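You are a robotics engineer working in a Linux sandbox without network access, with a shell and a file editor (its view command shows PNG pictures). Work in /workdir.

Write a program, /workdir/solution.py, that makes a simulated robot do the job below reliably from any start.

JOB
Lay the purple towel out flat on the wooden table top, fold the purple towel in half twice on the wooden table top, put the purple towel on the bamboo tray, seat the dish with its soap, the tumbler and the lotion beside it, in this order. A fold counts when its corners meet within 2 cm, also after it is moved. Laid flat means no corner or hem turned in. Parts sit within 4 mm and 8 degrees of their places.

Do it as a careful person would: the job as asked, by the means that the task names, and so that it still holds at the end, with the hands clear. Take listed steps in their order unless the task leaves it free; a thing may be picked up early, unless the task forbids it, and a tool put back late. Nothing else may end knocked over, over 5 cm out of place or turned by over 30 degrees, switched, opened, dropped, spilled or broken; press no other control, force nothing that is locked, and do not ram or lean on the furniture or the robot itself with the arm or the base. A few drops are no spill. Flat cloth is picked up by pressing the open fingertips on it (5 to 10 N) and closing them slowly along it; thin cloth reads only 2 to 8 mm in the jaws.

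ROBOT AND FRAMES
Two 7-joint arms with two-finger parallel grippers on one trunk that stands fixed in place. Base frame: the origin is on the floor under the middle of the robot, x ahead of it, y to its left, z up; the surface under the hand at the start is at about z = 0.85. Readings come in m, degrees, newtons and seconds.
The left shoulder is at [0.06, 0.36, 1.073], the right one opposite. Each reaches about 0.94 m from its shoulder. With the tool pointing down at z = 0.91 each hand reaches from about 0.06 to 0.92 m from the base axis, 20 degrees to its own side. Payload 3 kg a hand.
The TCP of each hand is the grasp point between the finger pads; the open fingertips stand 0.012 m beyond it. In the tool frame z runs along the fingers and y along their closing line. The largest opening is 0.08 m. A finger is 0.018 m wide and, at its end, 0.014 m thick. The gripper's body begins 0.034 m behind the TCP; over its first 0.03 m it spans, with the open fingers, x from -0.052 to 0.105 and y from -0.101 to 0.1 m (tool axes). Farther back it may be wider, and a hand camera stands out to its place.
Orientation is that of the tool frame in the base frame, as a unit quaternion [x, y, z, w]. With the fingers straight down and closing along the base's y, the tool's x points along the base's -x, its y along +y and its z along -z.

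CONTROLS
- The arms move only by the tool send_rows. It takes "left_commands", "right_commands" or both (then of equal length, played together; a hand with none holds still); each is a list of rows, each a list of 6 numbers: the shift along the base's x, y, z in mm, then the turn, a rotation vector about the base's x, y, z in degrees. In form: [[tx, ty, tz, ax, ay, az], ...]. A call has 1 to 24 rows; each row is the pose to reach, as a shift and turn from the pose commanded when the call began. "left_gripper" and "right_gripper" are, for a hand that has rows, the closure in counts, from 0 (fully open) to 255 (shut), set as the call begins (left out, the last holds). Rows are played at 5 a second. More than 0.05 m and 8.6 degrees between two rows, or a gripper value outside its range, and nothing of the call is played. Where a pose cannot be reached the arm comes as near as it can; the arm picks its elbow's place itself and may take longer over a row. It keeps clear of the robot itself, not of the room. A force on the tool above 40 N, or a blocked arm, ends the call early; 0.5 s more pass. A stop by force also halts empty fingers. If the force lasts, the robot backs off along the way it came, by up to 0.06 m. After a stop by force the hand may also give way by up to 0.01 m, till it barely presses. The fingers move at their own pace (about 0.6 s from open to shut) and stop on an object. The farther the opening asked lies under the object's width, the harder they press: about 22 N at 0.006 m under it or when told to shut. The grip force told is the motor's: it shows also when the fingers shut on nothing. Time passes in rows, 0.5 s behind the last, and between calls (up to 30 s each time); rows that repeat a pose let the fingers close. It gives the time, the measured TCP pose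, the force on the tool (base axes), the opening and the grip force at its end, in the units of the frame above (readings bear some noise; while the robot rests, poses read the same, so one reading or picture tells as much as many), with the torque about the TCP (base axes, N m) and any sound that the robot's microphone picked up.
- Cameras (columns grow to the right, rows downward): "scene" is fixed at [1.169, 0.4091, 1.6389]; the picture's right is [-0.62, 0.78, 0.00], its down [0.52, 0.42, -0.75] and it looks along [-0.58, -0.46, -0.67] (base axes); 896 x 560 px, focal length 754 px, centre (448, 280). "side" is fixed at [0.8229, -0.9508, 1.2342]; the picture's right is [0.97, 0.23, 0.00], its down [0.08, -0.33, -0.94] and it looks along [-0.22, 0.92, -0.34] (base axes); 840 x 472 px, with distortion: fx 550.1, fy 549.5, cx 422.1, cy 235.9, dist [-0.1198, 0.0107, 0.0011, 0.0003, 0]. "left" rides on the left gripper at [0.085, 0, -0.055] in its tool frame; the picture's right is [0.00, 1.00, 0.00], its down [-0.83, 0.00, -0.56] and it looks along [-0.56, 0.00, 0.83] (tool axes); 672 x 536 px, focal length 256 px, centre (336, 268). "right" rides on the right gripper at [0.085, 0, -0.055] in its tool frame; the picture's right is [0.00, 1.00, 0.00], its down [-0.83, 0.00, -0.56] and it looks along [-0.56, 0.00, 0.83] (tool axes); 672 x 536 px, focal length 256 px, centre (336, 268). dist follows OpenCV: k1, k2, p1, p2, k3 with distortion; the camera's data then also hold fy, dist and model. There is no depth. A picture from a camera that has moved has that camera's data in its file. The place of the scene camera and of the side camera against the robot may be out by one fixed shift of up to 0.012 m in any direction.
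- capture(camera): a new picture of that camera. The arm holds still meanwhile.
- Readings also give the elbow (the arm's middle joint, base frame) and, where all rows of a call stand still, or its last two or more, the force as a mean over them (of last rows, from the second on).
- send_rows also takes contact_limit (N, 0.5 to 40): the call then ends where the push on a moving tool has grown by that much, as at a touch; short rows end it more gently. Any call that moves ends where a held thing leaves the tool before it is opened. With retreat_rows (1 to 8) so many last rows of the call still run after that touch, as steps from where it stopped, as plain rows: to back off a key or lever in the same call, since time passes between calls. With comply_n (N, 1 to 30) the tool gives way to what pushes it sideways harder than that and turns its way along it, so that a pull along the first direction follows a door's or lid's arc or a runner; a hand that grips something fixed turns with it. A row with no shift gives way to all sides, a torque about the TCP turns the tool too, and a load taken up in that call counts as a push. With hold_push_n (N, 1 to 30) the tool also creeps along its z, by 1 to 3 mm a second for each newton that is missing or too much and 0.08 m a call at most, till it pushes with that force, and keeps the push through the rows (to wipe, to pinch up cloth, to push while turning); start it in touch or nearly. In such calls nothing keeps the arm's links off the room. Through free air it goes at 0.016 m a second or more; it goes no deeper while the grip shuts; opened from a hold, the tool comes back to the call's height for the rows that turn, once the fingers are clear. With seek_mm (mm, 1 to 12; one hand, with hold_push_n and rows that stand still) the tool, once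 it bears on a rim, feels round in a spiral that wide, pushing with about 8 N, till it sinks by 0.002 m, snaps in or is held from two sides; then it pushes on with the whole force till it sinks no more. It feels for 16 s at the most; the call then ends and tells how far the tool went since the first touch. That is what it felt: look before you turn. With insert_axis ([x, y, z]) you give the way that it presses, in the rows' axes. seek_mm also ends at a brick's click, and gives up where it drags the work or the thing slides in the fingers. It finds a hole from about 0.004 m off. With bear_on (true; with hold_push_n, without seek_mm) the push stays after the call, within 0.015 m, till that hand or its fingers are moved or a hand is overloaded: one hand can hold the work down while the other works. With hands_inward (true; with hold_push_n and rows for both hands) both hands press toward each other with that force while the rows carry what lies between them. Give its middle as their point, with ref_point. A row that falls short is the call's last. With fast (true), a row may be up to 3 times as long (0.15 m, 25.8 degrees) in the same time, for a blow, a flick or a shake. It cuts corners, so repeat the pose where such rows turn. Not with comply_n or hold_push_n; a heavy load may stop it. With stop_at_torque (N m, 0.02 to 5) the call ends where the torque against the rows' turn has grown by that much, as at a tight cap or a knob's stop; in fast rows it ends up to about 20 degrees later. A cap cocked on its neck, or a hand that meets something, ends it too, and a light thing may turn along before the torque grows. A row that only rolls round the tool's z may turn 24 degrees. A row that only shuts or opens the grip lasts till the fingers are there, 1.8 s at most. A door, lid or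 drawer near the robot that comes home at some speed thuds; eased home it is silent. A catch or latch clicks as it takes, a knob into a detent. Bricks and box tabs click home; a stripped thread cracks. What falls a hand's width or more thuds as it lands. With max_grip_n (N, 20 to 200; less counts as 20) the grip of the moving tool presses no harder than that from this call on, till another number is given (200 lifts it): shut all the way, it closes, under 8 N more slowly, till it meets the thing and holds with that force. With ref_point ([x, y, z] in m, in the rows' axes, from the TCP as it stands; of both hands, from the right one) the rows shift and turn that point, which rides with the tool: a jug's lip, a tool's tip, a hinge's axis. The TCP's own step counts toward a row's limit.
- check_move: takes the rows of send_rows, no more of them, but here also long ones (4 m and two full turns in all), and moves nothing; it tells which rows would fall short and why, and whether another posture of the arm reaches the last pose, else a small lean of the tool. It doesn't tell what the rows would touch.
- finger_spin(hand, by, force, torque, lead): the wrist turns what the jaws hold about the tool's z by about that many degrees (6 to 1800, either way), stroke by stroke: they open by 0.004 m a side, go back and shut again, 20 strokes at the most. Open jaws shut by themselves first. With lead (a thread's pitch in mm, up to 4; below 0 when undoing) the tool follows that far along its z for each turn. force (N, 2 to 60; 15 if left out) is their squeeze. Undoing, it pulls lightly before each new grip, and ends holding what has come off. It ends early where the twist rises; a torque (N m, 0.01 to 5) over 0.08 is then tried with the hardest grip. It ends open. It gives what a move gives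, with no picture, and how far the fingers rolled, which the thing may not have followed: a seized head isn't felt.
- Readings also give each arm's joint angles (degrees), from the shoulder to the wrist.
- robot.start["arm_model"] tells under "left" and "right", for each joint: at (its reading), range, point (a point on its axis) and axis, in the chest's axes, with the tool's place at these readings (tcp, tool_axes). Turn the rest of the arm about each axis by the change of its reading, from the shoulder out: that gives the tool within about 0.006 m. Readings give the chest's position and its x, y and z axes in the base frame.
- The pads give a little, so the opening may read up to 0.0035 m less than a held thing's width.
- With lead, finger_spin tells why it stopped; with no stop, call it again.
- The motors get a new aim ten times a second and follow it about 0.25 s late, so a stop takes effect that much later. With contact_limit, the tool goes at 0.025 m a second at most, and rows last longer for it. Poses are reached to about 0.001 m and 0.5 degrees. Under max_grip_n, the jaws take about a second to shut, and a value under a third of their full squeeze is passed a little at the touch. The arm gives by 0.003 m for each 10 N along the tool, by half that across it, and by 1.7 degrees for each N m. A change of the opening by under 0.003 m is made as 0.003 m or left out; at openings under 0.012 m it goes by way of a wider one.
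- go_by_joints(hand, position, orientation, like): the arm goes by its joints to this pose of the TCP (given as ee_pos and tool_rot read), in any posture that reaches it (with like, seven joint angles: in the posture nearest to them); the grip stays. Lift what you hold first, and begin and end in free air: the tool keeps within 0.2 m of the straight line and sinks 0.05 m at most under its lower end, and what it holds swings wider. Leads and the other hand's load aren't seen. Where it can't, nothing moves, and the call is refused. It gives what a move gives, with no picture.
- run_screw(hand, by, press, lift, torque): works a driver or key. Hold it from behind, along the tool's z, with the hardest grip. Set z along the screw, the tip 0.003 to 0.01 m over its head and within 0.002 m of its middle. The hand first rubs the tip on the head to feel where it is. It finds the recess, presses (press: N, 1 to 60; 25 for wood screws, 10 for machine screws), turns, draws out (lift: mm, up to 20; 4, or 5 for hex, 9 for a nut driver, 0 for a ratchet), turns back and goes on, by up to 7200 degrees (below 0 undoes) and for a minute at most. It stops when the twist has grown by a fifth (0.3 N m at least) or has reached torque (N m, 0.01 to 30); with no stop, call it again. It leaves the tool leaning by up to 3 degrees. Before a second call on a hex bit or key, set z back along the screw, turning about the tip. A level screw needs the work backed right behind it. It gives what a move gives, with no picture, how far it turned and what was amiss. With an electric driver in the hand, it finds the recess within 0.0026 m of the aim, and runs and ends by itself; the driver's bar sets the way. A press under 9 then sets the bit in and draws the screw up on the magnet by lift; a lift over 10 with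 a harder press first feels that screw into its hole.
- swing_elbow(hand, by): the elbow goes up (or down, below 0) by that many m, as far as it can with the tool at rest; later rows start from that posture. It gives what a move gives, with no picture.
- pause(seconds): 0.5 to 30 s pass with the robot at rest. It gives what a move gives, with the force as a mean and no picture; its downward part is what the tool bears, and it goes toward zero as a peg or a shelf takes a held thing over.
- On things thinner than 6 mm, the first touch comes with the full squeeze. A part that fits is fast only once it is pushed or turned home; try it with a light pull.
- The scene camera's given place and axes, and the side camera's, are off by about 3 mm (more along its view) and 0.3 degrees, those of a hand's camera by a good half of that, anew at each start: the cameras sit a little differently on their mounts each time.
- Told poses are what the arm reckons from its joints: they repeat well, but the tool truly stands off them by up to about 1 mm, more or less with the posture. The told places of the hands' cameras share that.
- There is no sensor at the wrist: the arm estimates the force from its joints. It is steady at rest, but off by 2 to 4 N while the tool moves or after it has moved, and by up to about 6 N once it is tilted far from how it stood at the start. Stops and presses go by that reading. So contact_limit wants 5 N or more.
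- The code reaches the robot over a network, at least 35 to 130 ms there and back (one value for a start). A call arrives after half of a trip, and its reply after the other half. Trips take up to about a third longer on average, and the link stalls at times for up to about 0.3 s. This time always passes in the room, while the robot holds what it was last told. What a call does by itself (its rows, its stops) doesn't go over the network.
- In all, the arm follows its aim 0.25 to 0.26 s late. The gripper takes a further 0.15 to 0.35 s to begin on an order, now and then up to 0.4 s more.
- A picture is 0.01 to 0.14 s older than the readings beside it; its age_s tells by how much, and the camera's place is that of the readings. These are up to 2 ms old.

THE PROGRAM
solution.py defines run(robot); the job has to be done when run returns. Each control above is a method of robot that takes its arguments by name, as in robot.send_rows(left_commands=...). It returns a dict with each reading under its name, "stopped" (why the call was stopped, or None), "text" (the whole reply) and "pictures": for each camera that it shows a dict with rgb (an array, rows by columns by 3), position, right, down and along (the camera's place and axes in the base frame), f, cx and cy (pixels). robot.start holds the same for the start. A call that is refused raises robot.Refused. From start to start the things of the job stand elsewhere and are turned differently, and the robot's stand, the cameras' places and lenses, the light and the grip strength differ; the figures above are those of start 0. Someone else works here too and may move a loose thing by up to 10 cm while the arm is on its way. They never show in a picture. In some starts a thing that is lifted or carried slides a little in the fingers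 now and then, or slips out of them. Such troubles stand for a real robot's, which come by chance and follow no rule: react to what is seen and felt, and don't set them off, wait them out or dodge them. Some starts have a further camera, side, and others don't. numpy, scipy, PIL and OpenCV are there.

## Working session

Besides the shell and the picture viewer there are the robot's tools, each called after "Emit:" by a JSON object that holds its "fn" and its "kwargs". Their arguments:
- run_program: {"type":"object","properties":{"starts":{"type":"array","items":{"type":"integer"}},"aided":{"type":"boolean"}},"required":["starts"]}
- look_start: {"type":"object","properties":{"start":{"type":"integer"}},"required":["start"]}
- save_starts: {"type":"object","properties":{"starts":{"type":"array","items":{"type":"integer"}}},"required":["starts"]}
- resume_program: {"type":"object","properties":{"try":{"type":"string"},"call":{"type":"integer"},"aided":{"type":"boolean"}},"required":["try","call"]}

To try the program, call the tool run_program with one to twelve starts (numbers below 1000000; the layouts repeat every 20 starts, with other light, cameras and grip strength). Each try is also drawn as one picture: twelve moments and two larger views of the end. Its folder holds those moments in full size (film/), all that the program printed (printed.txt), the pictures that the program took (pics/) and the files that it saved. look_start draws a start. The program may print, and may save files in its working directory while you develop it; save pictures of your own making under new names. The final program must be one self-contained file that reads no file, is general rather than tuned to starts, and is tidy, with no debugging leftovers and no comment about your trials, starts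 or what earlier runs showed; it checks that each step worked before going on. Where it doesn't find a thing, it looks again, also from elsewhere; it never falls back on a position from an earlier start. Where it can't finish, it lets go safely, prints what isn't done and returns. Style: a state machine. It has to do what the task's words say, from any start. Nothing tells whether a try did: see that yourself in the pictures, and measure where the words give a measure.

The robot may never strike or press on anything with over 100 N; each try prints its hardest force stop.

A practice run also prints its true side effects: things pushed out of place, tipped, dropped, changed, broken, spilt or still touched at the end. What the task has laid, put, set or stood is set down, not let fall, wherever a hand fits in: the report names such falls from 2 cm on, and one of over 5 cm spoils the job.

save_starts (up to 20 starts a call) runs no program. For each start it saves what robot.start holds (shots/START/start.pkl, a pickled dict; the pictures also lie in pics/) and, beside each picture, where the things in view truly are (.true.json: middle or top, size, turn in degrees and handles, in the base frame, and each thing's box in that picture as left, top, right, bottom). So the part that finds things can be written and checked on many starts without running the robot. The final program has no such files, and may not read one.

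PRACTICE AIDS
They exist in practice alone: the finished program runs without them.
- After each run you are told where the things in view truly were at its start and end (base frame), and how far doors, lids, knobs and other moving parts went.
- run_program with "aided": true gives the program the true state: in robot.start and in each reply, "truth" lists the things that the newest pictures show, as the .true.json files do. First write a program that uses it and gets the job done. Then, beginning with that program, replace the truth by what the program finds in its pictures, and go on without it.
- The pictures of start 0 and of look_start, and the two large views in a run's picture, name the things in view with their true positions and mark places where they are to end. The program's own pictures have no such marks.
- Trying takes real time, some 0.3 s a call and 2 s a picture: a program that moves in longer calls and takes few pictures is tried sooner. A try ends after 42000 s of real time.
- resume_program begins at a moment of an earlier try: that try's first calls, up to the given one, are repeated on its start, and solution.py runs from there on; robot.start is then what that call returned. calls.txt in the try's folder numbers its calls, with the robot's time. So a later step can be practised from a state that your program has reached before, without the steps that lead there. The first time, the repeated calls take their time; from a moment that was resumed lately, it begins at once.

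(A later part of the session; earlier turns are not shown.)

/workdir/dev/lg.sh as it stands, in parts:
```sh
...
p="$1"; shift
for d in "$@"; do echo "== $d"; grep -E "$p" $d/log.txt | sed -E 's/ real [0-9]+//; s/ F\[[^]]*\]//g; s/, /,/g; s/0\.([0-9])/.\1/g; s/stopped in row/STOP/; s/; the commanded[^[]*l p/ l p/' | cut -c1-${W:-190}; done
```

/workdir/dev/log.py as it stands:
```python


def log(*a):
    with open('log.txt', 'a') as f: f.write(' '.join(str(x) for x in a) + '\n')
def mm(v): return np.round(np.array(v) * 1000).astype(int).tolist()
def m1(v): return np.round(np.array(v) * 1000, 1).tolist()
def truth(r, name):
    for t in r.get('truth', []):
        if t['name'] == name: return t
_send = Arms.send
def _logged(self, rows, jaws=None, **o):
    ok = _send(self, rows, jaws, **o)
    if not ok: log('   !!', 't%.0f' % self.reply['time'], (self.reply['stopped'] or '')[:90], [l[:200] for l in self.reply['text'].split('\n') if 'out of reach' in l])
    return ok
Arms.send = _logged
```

Emit:
{"fn": "run_program", "kwargs": {"starts": [0,2,8,12,13,17,5,18], "aided": true}}

```text
start 0: the program ran to its end; ended at 111 s after 89 calls; force stops 0; side effects: none; picture: runs/010_start0/film.png
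truly, at the start (base frame, m): purple towel middle [0.654, 0.28, 0.862], its own corners [[0.699, 0.144, 0.853], [0.707, 0.143, 0.871], [0.661, 0.422, 0.877], [0.587, 0.414, 0.853]], 31% lying open; wooden table top top [0.935, -0.3, 0.85], turned -90.0 degrees; bamboo tray top [0.815, -0.317, 0.856], turned -90.0 degrees; ribbed soap dish middle [0.608, -0.259, 0.864], turned 1.0 degrees; guest soap middle [0.611, -0.363, 0.867], turned -54.0 degrees; teal tumbler middle [0.613, -0.445, 0.894], turned -89.0 degrees; guest lotion bottle middle [0.591, -0.506, 0.894], turned -99.0 degrees; guest goods tray middle [0.611, -0.371, 0.854], turned -89.0 degrees; bamboo guest tray middle [0.815, -0.37, 0.863], turned -90.0 degrees; orange tablet middle [0.859, 0.335, 0.857], turned 90.0 degrees; pink tablet middle [0.88, 0.314, 0.857], turned 90.0 degrees
truly, at the end (base frame, m): purple towel middle [0.654, 0.28, 0.862], its own corners [[0.699, 0.144, 0.853], [0.707, 0.143, 0.871], [0.661, 0.422, 0.877], [0.587, 0.414, 0.853]], 31% lying open; wooden table top top [0.935, -0.3, 0.85], turned -90.0 degrees; bamboo tray top [0.815, -0.317, 0.856], turned -90.0 degrees; ribbed soap dish middle [0.746, -0.478, 0.865], turned -90.0 degrees; guest soap middle [0.747, -0.478, 0.877], turned -90.0 degrees; teal tumbler middle [0.833, -0.478, 0.895], turned -90.0 degrees; guest lotion bottle middle [0.926, -0.481, 0.889], turned -103.0 degrees; bamboo guest tray middle [0.815, -0.37, 0.863], turned -90.0 degrees; orange tablet middle [0.859, 0.335, 0.857], turned 90.0 degrees; pink tablet middle [0.88, 0.314, 0.857], turned 90.0 degrees; tablet dish middle [0.88, 0.335, 0.857], turned 90.0 degrees; white tablet middle [0.88, 0.356, 0.857], turned 90.0 degrees; yellow tablet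 middle [0.901, 0.335, 0.857], turned 90.0 degrees; guest goods tray middle [0.611, -0.371, 0.854], turned -89.0 degrees; water jug middle [0.867, 0.5, 0.915], turned 180.0 degrees; foundation brush middle [0.96, 0.157, 0.857], turned 87.0 degrees

start 2: the program ran to its end; ended at 100 s after 89 calls; force stops 0; side effects: none; picture: runs/010_start2/film.png
truly, at the start (base frame, m): purple towel middle [0.507, 0.228, 0.862], its own corners [[0.495, 0.086, 0.853], [0.501, 0.082, 0.871], [0.569, 0.357, 0.877], [0.498, 0.378, 0.853]], 31% lying open; wooden table top top [0.785, -0.3, 0.85], turned -90.0 degrees; bamboo tray top [0.665, -0.316, 0.856], turned -90.0 degrees; ribbed soap dish middle [0.46, -0.247, 0.864], turned 1.0 degrees; guest soap middle [0.462, -0.351, 0.867], turned -54.0 degrees; teal tumbler middle [0.447, -0.441, 0.894], turned 179.0 degrees; guest lotion bottle middle [0.465, -0.499, 0.894], turned -89.0 degrees; guest goods tray middle [0.462, -0.359, 0.854], turned -89.0 degrees; worn brush head middle [0.898, 0.0, 1.043], turned -90.0 degrees; bamboo guest tray middle [0.665, -0.37, 0.863], turned -90.0 degrees; toothbrush button middle [0.885, 0.0, 0.95], slid to -0.0 (shut 0.0, open 0.003); foundation brush middle [0.81, 0.157, 0.857], turned 87.0 degrees; electric toothbrush middle [0.9, 0.0, 0.925], turned -90.0 degrees; powder brush middle [0.85, 0.157, 0.86], turned 94.0 degrees; new brush head middle [0.862, -0.05, 0.892], turned 90.0 degrees; pink tablet middle [0.73, 0.314, 0.857], turned 90.0 degrees
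truly, at the end (base frame, m): purple towel middle [0.507, 0.228, 0.862], its own corners [[0.495, 0.086, 0.853], [0.501, 0.082, 0.871], [0.569, 0.357, 0.877], [0.498, 0.378, 0.853]], 31% lying open; wooden table top top [0.785, -0.3, 0.85], turned -90.0 degrees; bamboo tray top [0.662, -0.316, 0.856], turned -90.0 degrees; ribbed soap dish middle [0.593, -0.477, 0.865], turned -90.0 degrees; guest soap middle [0.592, -0.477, 0.877], turned -90.0 degrees; teal tumbler middle [0.681, -0.478, 0.895], turned 180.0 degrees; guest lotion bottle middle [0.753, -0.479, 0.885], turned -90.0 degrees; bamboo guest tray middle [0.662, -0.37, 0.863], turned -90.0 degrees; orange tablet middle [0.709, 0.335, 0.857], turned 90.0 degrees; pink tablet middle [0.73, 0.314, 0.857], turned 90.0 degrees; tablet dish middle [0.73, 0.335, 0.857], turned 90.0 degrees; white tablet middle [0.73, 0.356, 0.857], turned 90.0 degrees; guest goods tray middle [0.462, -0.359, 0.854], turned -89.0 degrees; yellow tablet middle [0.751, 0.335, 0.857], turned 90.0 degrees; foundation brush middle [0.81, 0.157, 0.857], turned 87.0 degrees; powder brush middle [0.85, 0.157, 0.86], turned 94.0 degrees
truly, parts that move: toothbrush button slides from 0 (shut) to 3 (open) mm: -0 at the start, -0 to -0 on the way, -0 at the end; nail lamp start button slides from 0 (shut) to 3 (open) mm: -0 at the start, -0 to -0 on the way, -0 at the end; tweezers leg turns from 6 (shut) to 0 (open) degrees: -0 at the start, -0 to -0 on the way, -0 at the end

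start 8: the program ran to its end; ended at 107 s after 90 calls; force stops 0; side effects: none; picture: runs/010_start8/film.png
truly, at the start (base frame, m): purple towel middle [0.601, 0.437, 0.862], its own corners [[0.604, 0.294, 0.853], [0.611, 0.291, 0.871], [0.65, 0.571, 0.878], [0.577, 0.585, 0.853]], 31% lying open; wooden table top top [0.835, -0.15, 0.85], turned -90.0 degrees; bamboo tray top [0.715, -0.167, 0.856], turned -90.0 degrees; ribbed soap dish middle [0.515, -0.108, 0.864], turned 0.0 degrees; guest soap middle [0.515, -0.212, 0.867], turned -55.0 degrees; teal tumbler middle [0.515, -0.294, 0.894], turned -90.0 degrees; guest lotion bottle middle [0.543, -0.358, 0.894], turned 152.0 degrees; guest goods tray middle [0.515, -0.22, 0.854], turned -90.0 degrees; bamboo guest tray middle [0.715, -0.22, 0.863], turned -90.0 degrees; foundation brush middle [0.86, 0.307, 0.857], turned 87.0 degrees; worn brush head middle [0.948, 0.15, 1.043], turned -90.0 degrees; pink tablet middle [0.78, 0.464, 0.857], turned 90.0 degrees; orange tablet middle [0.759, 0.485, 0.857], turned 90.0 degrees; toothbrush button middle [0.935, 0.15, 0.95], slid to -0.0 (shut 0.0, open 0.003); tablet dish middle [0.78, 0.485, 0.857], turned 90.0 degrees; powder brush middle [0.9, 0.307, 0.86], turned 94.0 degrees
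truly, at the end (base frame, m): purple towel middle [0.601, 0.437, 0.862], its own corners [[0.604, 0.294, 0.853], [0.611, 0.291, 0.871], [0.65, 0.571, 0.878], [0.577, 0.585, 0.853]], 31% lying open; wooden table top top [0.835, -0.15, 0.85], turned -90.0 degrees; bamboo tray top [0.713, -0.166, 0.856], turned -90.0 degrees; ribbed soap dish middle [0.645, -0.327, 0.865], turned -89.0 degrees; guest soap middle [0.644, -0.327, 0.877], turned -90.0 degrees; teal tumbler middle [0.737, -0.314, 0.889], turned -88.0 degrees; guest lotion bottle middle [0.8, -0.329, 0.895], turned 151.0 degrees; bamboo guest tray middle [0.713, -0.22, 0.863], turned -90.0 degrees; orange tablet middle [0.759, 0.485, 0.857], turned 90.0 degrees; pink tablet middle [0.78, 0.464, 0.857], turned 90.0 degrees; tablet dish middle [0.78, 0.485, 0.857], turned 90.0 degrees; white tablet middle [0.78, 0.506, 0.857], turned 90.0 degrees; yellow tablet middle [0.801, 0.485, 0.857], turned 90.0 degrees; guest goods tray middle [0.515, -0.22, 0.854], turned -90.0 degrees; water jug middle [0.767, 0.65, 0.915], turned 180.0 degrees; foundation brush middle [0.86, 0.307, 0.857], turned 87.0 degrees
truly, parts that move: toothbrush button slides from 0 (shut) to 3 (open) mm: -0 at the start, -0 to -0 on the way, -0 at the end; nail lamp start button slides from 0 (shut) to 3 (open) mm: -0 at the start, -0 to -0 on the way, -0 at the end

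start 12: the program ran to its end; ended at 108 s after 90 calls; force stops 0; side effects: none; picture: runs/010_start12/film.png
truly, at the start (base frame, m): purple towel middle [0.683, 0.444, 0.862], its own corners [[0.679, 0.301, 0.853], [0.686, 0.298, 0.871], [0.738, 0.576, 0.878], [0.666, 0.593, 0.853]], 31% lying open; wooden table top top [0.935, -0.1, 0.85], turned -90.0 degrees; bamboo tray top [0.815, -0.117, 0.856], turned -90.0 degrees; ribbed soap dish middle [0.617, -0.063, 0.864], turned -3.0 degrees; guest soap middle [0.611, -0.167, 0.867], turned -58.0 degrees; teal tumbler middle [0.606, -0.249, 0.894], turned -93.0 degrees; guest lotion bottle middle [0.603, -0.315, 0.894], turned -93.0 degrees; guest goods tray middle [0.61, -0.175, 0.854], turned -93.0 degrees; bamboo guest tray middle [0.815, -0.17, 0.863], turned -90.0 degrees
truly, at the end (base frame, m): purple towel middle [0.683, 0.444, 0.862], its own corners [[0.679, 0.301, 0.853], [0.686, 0.298, 0.871], [0.738, 0.576, 0.878], [0.666, 0.593, 0.853]], 31% lying open; wooden table top top [0.935, -0.1, 0.85], turned -90.0 degrees; bamboo tray top [0.813, -0.116, 0.856], turned -90.0 degrees; ribbed soap dish middle [0.745, -0.277, 0.865], turned -90.0 degrees; guest soap middle [0.744, -0.277, 0.877], turned -90.0 degrees; teal tumbler middle [0.84, -0.28, 0.889], turned -88.0 degrees; guest lotion bottle middle [0.922, -0.287, 0.888], turned -104.0 degrees; bamboo guest tray middle [0.813, -0.17, 0.863], turned -90.0 degrees; orange tablet middle [0.859, 0.535, 0.857], turned 90.0 degrees; pink tablet middle [0.88, 0.514, 0.857], turned 90.0 degrees; tablet dish middle [0.88, 0.535, 0.857], turned 90.0 degrees; white tablet middle [0.88, 0.556, 0.857], turned 90.0 degrees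; yellow tablet middle [0.901, 0.535, 0.857], turned 90.0 degrees; guest goods tray middle [0.61, -0.175, 0.854], turned -93.0 degrees; foundation brush middle [0.96, 0.357, 0.857], turned 87.0 degrees; powder brush middle [1.0, 0.357, 0.86], turned 94.0 degrees

start 13: the program ran to its end; ended at 102 s after 89 calls; force stops 1, the hardest at 49 N; side effects: none; picture: runs/010_start13/film.png
truly, at the start (base frame, m): purple towel middle [0.53, 0.363, 0.862], its own corners [[0.511, 0.222, 0.853], [0.517, 0.217, 0.871], [0.599, 0.489, 0.877], [0.529, 0.513, 0.853]], 31% lying open; wooden table top top [0.785, -0.2, 0.85], turned -90.0 degrees; bamboo tray top [0.665, -0.217, 0.856], turned -90.0 degrees; ribbed soap dish middle [0.443, -0.162, 0.864], turned 2.0 degrees; guest soap middle [0.44, -0.243, 0.867], turned 98.0 degrees; teal tumbler middle [0.449, -0.348, 0.894], turned -88.0 degrees; guest lotion bottle middle [0.444, -0.42, 0.894], turned -165.0 degrees; worn brush head middle [0.898, 0.1, 1.043], turned -90.0 degrees; toothbrush button middle [0.885, 0.1, 0.95], slid to -0.0 (shut 0.0, open 0.003); foundation brush middle [0.81, 0.257, 0.857], turned 87.0 degrees; electric toothbrush middle [0.9, 0.1, 0.925], turned -90.0 degrees; new brush head middle [0.862, 0.05, 0.892], turned 90.0 degrees; powder brush middle [0.85, 0.257, 0.86], turned 94.0 degrees; guest goods tray middle [0.447, -0.274, 0.854], turned -88.0 degrees; pink tablet middle [0.73, 0.414, 0.857], turned 90.0 degrees; bamboo guest tray middle [0.665, -0.27, 0.863], turned -90.0 degrees
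truly, at the end (base frame, m): purple towel middle [0.53, 0.363, 0.862], its own corners [[0.511, 0.222, 0.853], [0.517, 0.217, 0.871], [0.599, 0.489, 0.877], [0.529, 0.513, 0.853]], 31% lying open; wooden table top top [0.785, -0.2, 0.85], turned -90.0 degrees; bamboo tray top [0.665, -0.216, 0.856], turned -90.0 degrees; ribbed soap dish middle [0.45, -0.338, 0.897], turned -1.0 degrees; guest soap middle [0.44, -0.245, 0.867], turned 98.0 degrees; teal tumbler middle [0.449, -0.302, 0.894], turned -85.0 degrees; guest lotion bottle middle [0.752, -0.379, 0.895], turned -165.0 degrees; bamboo guest tray middle [0.665, -0.27, 0.863], turned -90.0 degrees; orange tablet middle [0.709, 0.435, 0.857], turned 90.0 degrees; pink tablet middle [0.73, 0.414, 0.857], turned 90.0 degrees; tablet dish middle [0.73, 0.435, 0.857], turned 90.0 degrees; white tablet middle [0.73, 0.456, 0.857], turned 90.0 degrees; yellow tablet middle [0.751, 0.435, 0.857], turned 90.0 degrees; guest goods tray middle [0.447, -0.274, 0.854], turned -88.0 degrees; foundation brush middle [0.81, 0.257, 0.857], turned 87.0 degrees; water jug middle [0.717, 0.6, 0.915], turned 180.0 degrees
truly, parts that move: toothbrush button slides from 0 (shut) to 3 (open) mm: -0 at the start, -0 to -0 on the way, -0 at the end; nail lamp start button slides from 0 (shut) to 3 (open) mm: -0 at the start, -0 to -0 on the way, -0 at the end

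start 17: the program ran to its end; ended at 129 s after 91 calls; force stops 0; side effects: none; picture: runs/010_start17/film.png
truly, at the start (base frame, m): purple towel middle [0.706, 0.242, 0.862], its own corners [[0.727, 0.101, 0.853], [0.734, 0.098, 0.871], [0.737, 0.382, 0.878], [0.663, 0.386, 0.853]], 31% lying open; wooden table top top [0.935, -0.25, 0.85], turned -90.0 degrees; bamboo tray top [0.815, -0.266, 0.856], turned -90.0 degrees; ribbed soap dish middle [0.62, -0.235, 0.864], turned -2.0 degrees; guest soap middle [0.617, -0.339, 0.867], turned -57.0 degrees; teal tumbler middle [0.614, -0.421, 0.894], turned -92.0 degrees; guest lotion bottle middle [0.611, -0.487, 0.894], turned -92.0 degrees; guest goods tray middle [0.616, -0.347, 0.854], turned -92.0 degrees; bamboo guest tray middle [0.815, -0.32, 0.863], turned -90.0 degrees; orange tablet middle [0.859, 0.385, 0.857], turned 90.0 degrees; pink tablet middle [0.88, 0.364, 0.857], turned 90.0 degrees
truly, at the end (base frame, m): purple towel middle [0.706, 0.242, 0.862], its own corners [[0.727, 0.101, 0.853], [0.734, 0.098, 0.871], [0.737, 0.382, 0.878], [0.663, 0.386, 0.853]], 31% lying open; wooden table top top [0.935, -0.25, 0.85], turned -90.0 degrees; bamboo tray top [0.814, -0.267, 0.856], turned -91.0 degrees; ribbed soap dish middle [0.743, -0.429, 0.865], turned -90.0 degrees; guest soap middle [0.743, -0.429, 0.877], turned -90.0 degrees; teal tumbler middle [0.83, -0.429, 0.895], turned -95.0 degrees; guest lotion bottle middle [0.923, -0.424, 0.889], turned -80.0 degrees; bamboo guest tray middle [0.813, -0.321, 0.863], turned -91.0 degrees; pink tablet middle [0.88, 0.364, 0.857], turned 90.0 degrees; orange tablet middle [0.859, 0.385, 0.857], turned 90.0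 degrees; tablet dish middle [0.88, 0.385, 0.857], turned 90.0 degrees; yellow tablet middle [0.901, 0.385, 0.857], turned 90.0 degrees; white tablet middle [0.88, 0.406, 0.857], turned 90.0 degrees; foundation brush middle [0.96, 0.207, 0.857], turned 87.0 degrees; guest goods tray middle [0.616, -0.347, 0.854], turned -92.0 degrees; powder brush middle [1.0, 0.207, 0.86], turned 94.0 degrees
truly, parts that move: nail lamp start button slides from 0 (shut) to 3 (open) mm: -0 at the start, -0 to -0 on the way, -0 at the end

start 5: the program ran to its end; ended at 120 s after 91 calls; force stops 0; side effects: none; picture: runs/010_start5/film.png
truly, at the start (base frame, m): purple towel middle [0.672, 0.428, 0.862], its own corners [[0.669, 0.285, 0.853], [0.676, 0.282, 0.871], [0.726, 0.561, 0.878], [0.654, 0.577, 0.853]], 31% lying open; wooden table top top [0.885, -0.1, 0.85], turned -90.0 degrees; bamboo tray top [0.765, -0.116, 0.856], turned -90.0 degrees; ribbed soap dish middle [0.546, -0.081, 0.864], turned 4.0 degrees; guest soap middle [0.554, -0.185, 0.867], turned -51.0 degrees; teal tumbler middle [0.561, -0.267, 0.894], turned -86.0 degrees; guest lotion bottle middle [0.566, -0.332, 0.894], turned -86.0 degrees; guest goods tray middle [0.555, -0.193, 0.854], turned -86.0 degrees; bamboo guest tray middle [0.765, -0.17, 0.863], turned -90.0 degrees; foundation brush middle [0.91, 0.357, 0.857], turned 87.0 degrees; orange tablet middle [0.809, 0.535, 0.857], turned 90.0 degrees; worn brush head middle [0.998, 0.2, 1.043], turned -90.0 degrees; pink tablet middle [0.83, 0.514, 0.857], turned 90.0 degrees
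truly, at the end (base frame, m): purple towel middle [0.672, 0.428, 0.862], its own corners [[0.669, 0.285, 0.853], [0.676, 0.282, 0.871], [0.726, 0.561, 0.878], [0.654, 0.577, 0.853]], 31% lying open; wooden table top top [0.885, -0.1, 0.85], turned -90.0 degrees; bamboo tray top [0.767, -0.115, 0.856], turned -90.0 degrees; ribbed soap dish middle [0.7, -0.278, 0.865], turned -91.0 degrees; guest soap middle [0.699, -0.278, 0.877], turned -89.0 degrees; teal tumbler middle [0.794, -0.277, 0.89], turned -90.0 degrees; guest lotion bottle middle [0.879, -0.275, 0.889], turned -91.0 degrees; bamboo guest tray middle [0.767, -0.169, 0.863], turned -90.0 degrees; orange tablet middle [0.809, 0.535, 0.857], turned 90.0 degrees; pink tablet middle [0.83, 0.514, 0.857], turned 90.0 degrees; tablet dish middle [0.83, 0.535, 0.857], turned 90.0 degrees; white tablet middle [0.83, 0.556, 0.857], turned 90.0 degrees; yellow tablet middle [0.851, 0.535, 0.857], turned 90.0 degrees; foundation brush middle [0.91, 0.357, 0.857], turned 87.0 degrees; guest goods tray middle [0.555, -0.193, 0.854], turned -86.0 degrees; powder brush middle [0.95, 0.357, 0.86], turned 94.0 degrees
truly, parts that move: nail lamp start button slides from 0 (shut) to 3 (open) mm: -0 at the start, -0 to -0 on the way, -0 at the end

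start 18: the program ran to its end; ended at 117 s after 90 calls; force stops 1, the hardest at 40 N; side effects: none; picture: runs/010_start18/film.png
truly, at the start (base frame, m): purple towel middle [0.548, 0.47, 0.862], its own corners [[0.604, 0.338, 0.853], [0.611, 0.338, 0.871], [0.543, 0.613, 0.877], [0.471, 0.598, 0.853]], 31% lying open; wooden table top top [0.785, -0.1, 0.85], turned -90.0 degrees; bamboo tray top [0.665, -0.116, 0.856], turned -90.0 degrees; ribbed soap dish middle [0.459, -0.057, 0.864], turned -4.0 degrees; guest soap middle [0.453, -0.16, 0.867], turned -59.0 degrees; teal tumbler middle [0.447, -0.242, 0.894], turned -94.0 degrees; guest lotion bottle middle [0.443, -0.308, 0.894], turned -94.0 degrees; bamboo guest tray middle [0.665, -0.17, 0.863], turned -90.0 degrees; guest goods tray middle [0.452, -0.168, 0.854], turned -94.0 degrees; orange tablet middle [0.709, 0.535, 0.857], turned 90.0 degrees; pink tablet middle [0.73, 0.514, 0.857], turned 90.0 degrees; foundation brush middle [0.81, 0.357, 0.857], turned 87.0 degrees; tablet dish middle [0.73, 0.535, 0.857], turned 90.0 degrees
truly, at the end (base frame, m): purple towel middle [0.548, 0.47, 0.862], its own corners [[0.604, 0.338, 0.853], [0.611, 0.338, 0.871], [0.543, 0.613, 0.877], [0.471, 0.598, 0.853]], 31% lying open; wooden table top top [0.785, -0.1, 0.85], turned -90.0 degrees; bamboo tray top [0.661, -0.117, 0.856], turned -90.0 degrees; ribbed soap dish middle [0.592, -0.28, 0.865], turned -90.0 degrees; guest soap middle [0.591, -0.28, 0.877], turned -90.0 degrees; teal tumbler middle [0.687, -0.279, 0.889], turned -90.0 degrees; guest lotion bottle middle [0.772, -0.28, 0.889], turned -107.0 degrees; bamboo guest tray middle [0.661, -0.171, 0.863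], turned -90.0 degrees; orange tablet middle [0.709, 0.535, 0.857], turned 90.0 degrees; pink tablet middle [0.73, 0.514, 0.857], turned 90.0 degrees; tablet dish middle [0.73, 0.535, 0.857], turned 90.0 degrees; white tablet middle [0.73, 0.556, 0.857], turned 90.0 degrees; yellow tablet middle [0.751, 0.535, 0.857], turned 90.0 degrees; guest goods tray middle [0.452, -0.168, 0.854], turned -94.0 degrees; foundation brush middle [0.81, 0.357, 0.857], turned 87.0 degrees; water jug middle [0.717, 0.7, 0.915], turned -180.0 degrees
truly, parts that move: nail lamp start button slides from 0 (shut) to 3 (open) mm: -0 at the start, -0 to -0 on the way, -0 at the end
```

```bash
cd /workdir; for s in 0 2 8 12 13 17 5 18; do echo == $s; grep -v "^PIC" runs/010_start$s/log.txt | sed -E 's/, /,/g; s/ribbed soap //; s/guest //; s/teal //; s/ bottle//; s/stopped in row [0-9]+ \(right hand\): //; s/; the comm.*//' | cut -c1-230 | paste -sd'|' | sed 's/|GRIP/\nGRIP/g; s/  */ /g'; done | cut -c1-620
```

```text
== 0
start 0
GRIP dish 0.0556 21.9 [-1.6,-0.1,0.5] [0.5,-0.1,0.6]| inhand [-0.4,0.5,-11.4] 1.0 1 0.0556| inhand [1.0,-0.6,-11.3] -90.0 1 0.0556 tcp err [0.5,-0.4]| !! t23 the force on the tool changed by as much as was asked; the []| down [0.6,0.3,0.3] [-1.6,-1.3,-0.5] t23|PLACED dish [-68,-108] [0.856,0.874] -90.0 0 tray [0.0,0.0] -90.0
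GRIP soap 0.0436 22.9 [-2.5,-0.5,-0.1] [0.5,0.7,0.2]| inhand [-0.6,0.0,-12.6] -54.0 0 0.0436| !! t40 ['right hand out of reach,approached as far as the arm can: row 6 (row 6: the arm is stretched; short by 0.004 m and 1.0 degrees)']| inhand [-0.4,0.1,-16.8] -90.0 0 0.0436 tcp err [0.4,0.9]| !! t44 the force on the tool changed by as much as was asked; the []| down [-0.1,0.1,7.5] [-1.9,0.0,-0.4] t44|PLACED soap [-68,-108] [0.865,0.889] -90.0 0 tray [0.0,0.0] -90.0
GRIP tumbler 0.0552 22.6 [0.1,0.5,0.2] [0.3,0.1,-0.6]| inhand [-0.5,0.2,-24.7] -88.0 0 0.0552| inhand [0.1,0.3,-23.9] -89.0 0 0.0552 tcp err [-0.1,-0.3]| !! t65 the force on the tool changed by as much as was asked; the []| down [1.0,0.0,-1.2] [-1.5,0.0,0.5] t65|PLACED tumbler [18,-108] [0.856,0.934] -89.0 0 tray [0.0,0.0] -90.0
GRIP lotion 0.0284 21.9 [-0.4,-2.4,1.3] [-0.3,0.3,-0.2]| inhand [-0.4,0.1,-26.5] -99.0 1 0.0284| inhand [-3.5,-0.6,-25.7] -100.0 16 0.0284 tcp err [0.5,-0.4]| !! t86 the force on the tool changed by as much as was asked; the []| down [0.9,0.2,12.9] [-2.3,0.6,0.8] t86| seek [-3.5,0.5,11.3] t103 ['time: 103.0',"right joints allow a turn about the tool's z of: [320.0,-30.0]",'the right tool went since the first touch: [-0.005,0.0001,-0.0015]']|PLACED lotion [111,-111] [0.857,0.921] -103.0 67 tray [0.0,0.0] -90.0
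== 2
start 2
GRIP dish 0.0558 21.0 [-0.2,-2.5,-0.6] [-0.5,0.4,-0.4]| inhand [-0.5,-1.0,-9.9] 1.0 0 0.0558| inhand [-0.9,-0.3,-10.6] -90.0 0 0.0558 tcp err [-0.6,0.3]| !! t23 the force on the tool changed by as much as was asked; the []| down [0.4,-0.4,-0.6] [1.4,-0.5,1.2] t23|PLACED dish [-68,-108] [0.856,0.874] -90.0 0 tray [0.0,0.0] -90.0
GRIP soap 0.0437 21.0 [1.6,-0.3,-1.2] [0.1,0.2,-0.1]| inhand [-0.4,0.3,-13.1] -54.0 0 0.0437| inhand [-0.1,0.7,-12.6] -90.0 0 0.0437 tcp err [-0.9,-0.7]| !! t44 the force on the tool changed by as much as was asked; the []| down [0.3,0.1,3.8] [1.4,-1.1,-1.6] t44|PLACED soap [-68,-108] [0.865,0.889] -90.0 0 tray [0.0,0.0] -90.0
GRIP tumbler 0.0554 21.1 [0.5,-1.4,0.1] [-0.1,0.0,0.6]| inhand [-0.3,1.2,-25.4] 179.0 1 0.0554| inhand [-0.4,0.6,-25.7] 178.0 0 0.0554 tcp err [-0.6,-0.6]| !! t66 the force on the tool changed by as much as was asked; the []| down [0.6,0.0,0.4] [1.0,-0.3,-1.1] t66|PLACED tumbler [19,-107] [0.856,0.934] 179.0 0 tray [0.0,0.0] -90.0
GRIP lotion 0.0285 21.0 [2.5,-0.7,0.5] [0.2,0.1,0.1]| inhand [-0.6,0.2,-27.0] -89.0 1 0.0285| inhand [-12.0,0.8,-21.5] -86.0 50 0.0285 tcp err [0.0,-0.8]| !! t88 the force on the tool changed by as much as was asked; the []| down [0.9,0.1,3.5] [4.1,-1.7,-1.4] t88| !! t92 it sank and bears again,or is held from two sides; the com []| seek [5.5,0.0,-14.9] t92 ['time: 91.8',"right joints allow a turn about the tool's z of: [340.0,-10.0]",'the right tool went since the first touch: [0.004,-0.0002,-0.0099]']|PLACED lotion [91,-109] [0.867,0.902] -90.0 90 tray [-3.0,0.0] -90.0
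== 8
start 8
GRIP dish 0.0554 33.1 [-0.4,-0.3,2.0] [0.4,-0.4,0.1]| inhand [0.7,0.2,-10.8] 0.0 0 0.0554| inhand [0.3,0.0,-11.0] -89.0 0 0.0554 tcp err [-0.8,0.0]| !! t20 the force on the tool changed by as much as was asked; the []| down [0.0,0.3,6.3] [-0.1,-0.6,0.9] t20| !! t24 it sank and bears again,or is held from two sides; the com []| seek [-0.7,-0.8,0.0] t24 ['time: 23.9',"right joints allow a turn about the tool's z of: [150.0,-250.0]",'the right tool went since the first touch: [-0.001,-0.0012,-0.006]']|PLACED dish [-68,-107] [0.856,0.874] -89.0 0 tray [-2.0,0.0] -90.0
GRIP soap 0.0434 32.9 [-0.5,1.6,1.5] [0.4,0.7,0.5]| inhand [-0.7,-0.8,-13.4] -55.0 0 0.0434| inhand [-0.6,0.0,-13.3] -90.0 0 0.0434 tcp err [-0.4,0.0]| !! t45 the force on the tool changed by as much as was asked; the []| down [0.5,0.1,4.7] [-1.3,-0.1,2.0] t45|PLACED soap [-68,-107] [0.865,0.889] -90.0 0 tray [-2.0,0.0] -90.0
GRIP tumbler 0.0552 33.2 [-0.8,-0.1,-0.3] [0.0,0.5,-0.2]| inhand [-0.2,0.3,-24.1] -90.0 1 0.0552| inhand [0.5,-0.6,-24.9] -90.0 0 0.0552 tcp err [-0.5,-0.4]| !! t65 the force on the tool changed by as much as was asked; the []| down [0.3,-0.2,-0.1] [-0.3,-0.4,-0.7] t65|PLACED tumbler [18,-107] [0.856,0.934] -90.0 0 tray [-2.0,0.0] -90.0
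GRIP lotion 0.0288 33.0 [-1.1,1.0,1.6] [0.2,0.8,-0.2]| inhand [0.0,-0.8,-15.2] 152.0 1 0.0288| inhand [-0.4,-1.0,-16.0] 151.0 1 0.0288 tcp err [0.4,0.0]| !! t85 the force on the tool changed by as much as was asked; the []| down [0.6,-0.5,19.7] [-0.1,1.6,0.2] t85| !! t100 it sank and bears again,or is held from two sides; the com []| seek [5.0,-2.2,-0.3] t100 ['time: 99.9',"right joints allow a turn about the tool's z of: [320.0,-30.0]",'the right tool went since the first touch: [0.0041,-0.0016,-0.0168]']|PLACED lotion [87,-109] [0.856,0.934] 151.0 0 tray [-2.0,0.0] -90.0
== 12
start 12
GRIP dish 0.0556 19.8 [0.4,2.3,-1.7] [0.6,-0.8,-0.4]| inhand [0.0,0.0,-10.7] -3.0 1 0.0556| inhand [0.3,-0.3,-10.7] -90.0 1 0.0556 tcp err [-0.8,0.3]| !! t23 the force on the tool changed by as much as was asked; the []| down [0.4,0.4,5.6] [0.5,2.9,-0.7] t23| !! t27 it sank and bears again,or is held from two sides; the com []| seek [0.8,-1.6,-0.7] t27 ['time: 26.9',"right joints allow a turn about the tool's z of: [140.0,-240.0]",'the right tool went since the first touch: [0.0001,-0.0018,-0.0061]']|PLACED dish [-68,-108] [0.856,0.874] -90.0 0 tray [-2.0,0.0] -90.0
GRIP soap 0.0437 21.9 [-1.7,1.7,-1.6] [-0.3,-0.1,-0.4]| inhand [0.0,-0.5,-12.0] -58.0 0 0.0437| !! t43 ['right hand out of reach,approached as far as the arm can: row 6 (row 6: the arm is stretched; short by 0.038 m and 5.0 degrees)']| inhand [-0.3,0.0,-13.0] -90.0 1 0.0437 tcp err [0.3,0.0]| !! t47 the force on the tool changed by as much as was asked; the []| down [0.1,0.5,3.5] [-1.2,1.8,-1.0] t47|PLACED soap [-69,-108] [0.865,0.889] -90.0 0 tray [-2.0,0.0] -90.0
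GRIP tumbler 0.0553 19.6 [0.1,2.3,-0.9] [-0.5,0.2,1.1]| inhand [0.0,-0.4,-25.9] -93.0 1 0.0553| inhand [-0.2,0.0,-26.0] -93.0 1 0.0553 tcp err [0.2,0.0]| !! t71 the force on the tool changed by as much as was asked; the []| down [0.1,-0.3,0.9] [2.3,0.0,0.7] t71|PLACED tumbler [18,-107] [0.856,0.934] -93.0 0 tray [-2.0,0.0] -90.0
GRIP lotion 0.029 21.5 [-0.5,1.6,0.2] [0.2,0.1,0.2]| inhand [-0.2,-0.4,-15.4] -93.0 1 0.029| inhand [-0.2,-0.5,-15.3] -93.0 1 0.029 tcp err [0.2,1.5]| !! t95 the force on the tool changed by as much as was asked; the []| down [1.1,1.5,19.1] [0.9,2.0,-3.1] t95| !! t100 it sank and bears again,or is held from two sides; the com []| seek [-0.7,-1.1,13.3] t100 ['time: 100.5',"right joints allow a turn about the tool's z of: [310.0,-50.0]",'the right tool went since the first touch: [-0.0017,-0.0025,-0.0053]']|PLACED lotion [109,-117] [0.858,0.919] -104.0 71 tray [-2.0,0.0] -90.0
== 13
start 13
GRIP dish 0.0557 21.1 [-1.2,-0.9,1.3] [-0.3,0.3,0.1]| inhand [-0.4,-0.3,-10.9] 2.0 0 0.0557| inhand [0.2,0.3,-10.9] -88.0 0 0.0557 tcp err [0.3,0.7]| !! t22 the force on the tool changed by as much as was asked; the []| down [0.8,0.4,6.0] [-0.3,-0.3,0.1] t22| !! t26 it sank and bears again,or is held from two sides; the com []| seek [-0.8,1.8,-0.4] t26 ['time: 25.9',"right joints allow a turn about the tool's z of: [160.0,-240.0]",'the right tool went since the first touch: [-0.0017,0.0014,-0.0062]']|PLACED dish [-67,-108] [0.856,0.874] -89.0 0 tray [0.0,1.0] -90.0
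GRIP soap 0.0 16.1 [-1.8,3.1,28.2] [3.1,0.6,12.2]| inhand [2.8,-1.6,-100.6] 98.0 0 0.0| inhand [-157.6,132.2,-42.2] 98.0 0 0.0 tcp err [-0.4,-0.2]| down [-0.2,0.2,-5.3] [-0.6,-0.1,1.9] t44|PLACED soap [-225,24] [0.855,0.879] 98.0 0 tray [0.0,1.0] -90.0| !! t64 the force on the tool passed its limit at 49 N (the reading []
GRIP tumbler 0.0 15.0 [0.1,-0.2,1.9] [2.6,-2.6,27.7]| inhand [0.3,46.3,-125.7] -85.0 0 0.0| inhand [-236.9,76.4,-49.6] -85.0 0 0.0 tcp err [0.9,0.6]| down [0.1,-0.4,-6.5] [-1.1,-0.8,1.2] t74|PLACED tumbler [-216,-33] [0.855,0.933] -85.0 0 tray [0.0,1.0] -90.0
GRIP lotion 0.0287 20.8 [-2.4,-1.0,0.8] [-0.3,0.2,0.4]| inhand [0.2,-0.2,-27.4] -164.0 0 0.0287| inhand [0.6,-0.5,-27.3] -164.0 0 0.0287 tcp err [0.4,1.5]| !! t95 the force on the tool changed by as much as was asked; the []| down [0.5,0.3,0.2] [0.3,-0.4,1.4] t95|PLACED lotion [87,-109] [0.856,0.934] -165.0 0 tray [0.0,0.0] -90.0
== 17
start 17
GRIP dish 0.0557 21.1 [0.7,0.1,1.9] [0.1,0.5,0.1]| inhand [-0.7,-0.6,-10.9] -2.0 0 0.0557| inhand [-1.0,0.6,-10.6] -91.0 0 0.0557 tcp err [-0.5,-0.6]| !! t22 the force on the tool changed by as much as was asked; the []| down [-0.1,0.2,6.1] [0.5,1.7,1.2] t22| !! t31 it sank and bears again,or is held from two sides; the com []| seek [2.8,2.6,-0.8] t31 ['time: 31.3',"right joints allow a turn about the tool's z of: [150.0,-230.0]",'the right tool went since the first touch: [0.0026,0.0023,-0.0067]']|PLACED dish [-70,-109] [0.856,0.874] -90.0 0 tray [1.0,1.0] -90.0
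GRIP soap 0.0437 20.2 [0.1,0.0,-1.3] [-0.3,-0.2,-0.2]| inhand [-0.5,1.1,-12.7] -57.0 1 0.0437| !! t47 ['right hand out of reach,approached as far as the arm can: row 6 (row 6: the arm is stretched; short by 0.029 m and 5.0 degrees)']| inhand [0.2,0.7,-12.2] -90.0 0 0.0437 tcp err [0.8,0.3]| !! t51 the force on the tool changed by as much as was asked; the []| down [0.2,0.3,3.9] [-1.4,-2.0,-1.9] t51|PLACED soap [-70,-108] [0.865,0.889] -90.0 0 tray [1.0,1.0] -90.0
GRIP tumbler 0.0552 21.3 [0.1,0.6,-1.2] [-0.4,-1.3,0.0]| inhand [0.0,1.0,-25.8] -92.0 1 0.0552| inhand [0.9,0.5,-25.0] -92.0 1 0.0552 tcp err [0.1,-0.5]| !! t73 the force on the tool changed by as much as was asked; the []| down [0.7,-0.6,7.9] [0.1,-0.1,0.1] t73| !! t82 it sank and bears again,or is held from two sides; the com []| seek [-0.7,-3.7,-0.6] t82 ['time: 82.2',"right joints allow a turn about the tool's z of: [230.0,-120.0]",'the right tool went since the first touch: [-0.0017,-0.0031,-0.0081]']|PLACED tumbler [18,-108] [0.856,0.934] -95.0 0 tray [-2.0,-1.0] -91.0
GRIP lotion 0.0288 19.8 [0.0,1.5,-0.3] [0.2,0.5,0.4]| inhand [0.1,0.4,-26.5] -92.0 1 0.0288| inhand [-4.7,0.3,-25.8] -92.0 18 0.0286 tcp err [0.7,0.7]| !! t104 the force on the tool changed by as much as was asked; the []| down [0.2,0.0,13.0] [0.0,0.8,-0.1] t104| seek [-2.1,-6.0,13.0] t121 ['time: 121.3',"right joints allow a turn about the tool's z of: [320.0,-30.0]",'the right tool went since the first touch: [-0.0026,-0.006,0.0003]']|PLACED lotion [110,-103] [0.858,0.92] -80.0 69 tray [-2.0,-1.0] -91.0
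== 5
start 5
GRIP dish 0.0555 21.6 [-1.8,-0.9,-1.0] [0.5,-1.2,-0.1]| inhand [0.3,1.3,-10.9] 4.0 0 0.0555| inhand [1.0,0.6,-15.8] -92.0 1 0.0552 tcp err [0.5,0.4]| !! t24 the force on the tool changed by as much as was asked; the []| down [-0.1,0.1,10.2] [0.4,0.3,0.6] t24| !! t28 it sank and bears again,or is held from two sides; the com []| seek [1.1,-0.9,4.1] t28 ['time: 28.3',"right joints allow a turn about the tool's z of: [140.0,-250.0]",'the right tool went since the first touch: [0.0008,-0.0012,-0.0057]']|PLACED dish [-68,-109] [0.856,0.874] -91.0 0 tray [0.0,0.0] -90.0
GRIP soap 0.0435 21.7 [0.3,0.4,-0.3] [0.3,0.6,0.2]| inhand [0.0,-0.5,-13.7] -51.0 0 0.0435| inhand [-0.4,0.1,-13.0] -90.0 0 0.0435 tcp err [0.4,-0.1]| !! t47 the force on the tool changed by as much as was asked; the []| down [0.0,0.1,4.1] [0.4,0.1,0.1] t47|PLACED soap [-69,-109] [0.865,0.889] -89.0 0 tray [0.0,0.0] -90.0
GRIP tumbler 0.0552 22.4 [-0.2,-0.8,-0.3] [0.4,-0.3,0.3]| inhand [-0.1,0.4,-25.1] -85.0 1 0.0552| inhand [-0.4,0.4,-25.5] -85.0 1 0.0552 tcp err [0.4,0.6]| !! t67 the force on the tool changed by as much as was asked; the []| down [1.2,-0.2,5.9] [-0.7,-0.1,-2.7] t67| seek [5.8,-3.1,-1.5] t85 ['time: 84.9',"right joints allow a turn about the tool's z of: [220.0,-140.0]",'the right tool went since the first touch: [0.0049,-0.0028,-0.0017]']|PLACED tumbler [19,-108] [0.856,0.934] -82.0 0 tray [2.0,1.0] -90.0
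GRIP lotion 0.0291 22.3 [-0.6,-1.4,0.8] [0.2,0.0,0.3]| inhand [-0.7,0.1,-16.0] -86.0 1 0.0291| inhand [-0.5,-0.1,-15.4] -86.0 1 0.0291 tcp err [-0.5,-0.9]| !! t105 the force on the tool changed by as much as was asked; the []| down [0.2,0.0,20.7] [-0.3,0.4,0.4] t105| !! t110 it sank and bears again,or is held from two sides; the com []| seek [0.9,1.0,13.4] t110 ['time: 110.3',"right joints allow a turn about the tool's z of: [300.0,-40.0]",'the right tool went since the first touch: [0.0005,0.0011,-0.0072]']|PLACED lotion [112,-106] [0.858,0.92] -91.0 67 tray [2.0,1.0] -90.0
== 18
start 18
GRIP dish 0.0558 19.1 [0.6,-0.3,2.1] [0.5,0.3,0.4]| inhand [-0.1,0.6,-11.4] -4.0 1 0.0558| inhand [-0.3,-0.1,-11.3] -90.0 1 0.0558 tcp err [-0.2,0.1]| !! t22 the force on the tool changed by as much as was asked; the []| down [0.5,0.5,4.6] [0.1,0.0,-0.2] t22| !! t31 the force on the tool passed its limit at 40 N (the reading []| seek [-2.2,-3.0,-1.5] t31 ['time: 30.9',"right joints allow a turn about the tool's z of: [150.0,-260.0]",'the right tool went since the first touch: [-0.0028,-0.0033,-0.0047]']|PLACED dish [-69,-109] [0.856,0.874] -90.0 0 tray [-4.0,-1.0] -90.0
GRIP soap 0.0439 20.7 [0.0,1.4,0.4] [0.4,0.1,-0.6]| inhand [-1.5,-1.1,-12.1] -59.0 0 0.0439| inhand [-1.0,-0.2,-12.5] -90.0 0 0.0439 tcp err [0.0,0.2]| !! t51 the force on the tool changed by as much as was asked; the []| down [0.1,0.2,3.5] [0.8,0.3,1.4] t51|PLACED soap [-70,-109] [0.865,0.889] -90.0 0 tray [-4.0,-1.0] -90.0
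GRIP tumbler 0.0551 21.9 [0.4,1.0,0.7] [0.2,0.3,1.0]| inhand [-0.4,-0.1,-26.0] -93.0 0 0.0551| inhand [0.2,-0.9,-25.7] -93.0 1 0.0551 tcp err [-0.2,0.9]| !! t73 the force on the tool changed by as much as was asked; the []| down [-0.6,0.0,1.0] [-0.1,0.5,0.9] t73|PLACED tumbler [19,-107] [0.856,0.934] -94.0 0 tray [-4.0,-1.0] -90.0
GRIP lotion 0.0292 20.2 [0.7,0.8,1.2] [-0.2,-0.2,0.2]| inhand [0.0,0.6,-16.2] -94.0 0 0.0292| inhand [-0.9,0.3,-16.3] -94.0 2 0.0292 tcp err [-0.1,-0.3]| !! t93 the force on the tool changed by as much as was asked; the []| down [0.3,0.1,16.6] [0.8,0.3,0.5] t93| seek [-3.8,2.5,13.2] t110 ['time: 109.8',"right joints allow a turn about the tool's z of: [320.0,-30.0]",'the right tool went since the first touch: [-0.0039,0.0027,-0.0033]']|PLACED lotion [111,-109] [0.855,0.923] -107.0 68 tray [-4.0,-1.0] -90.0
```

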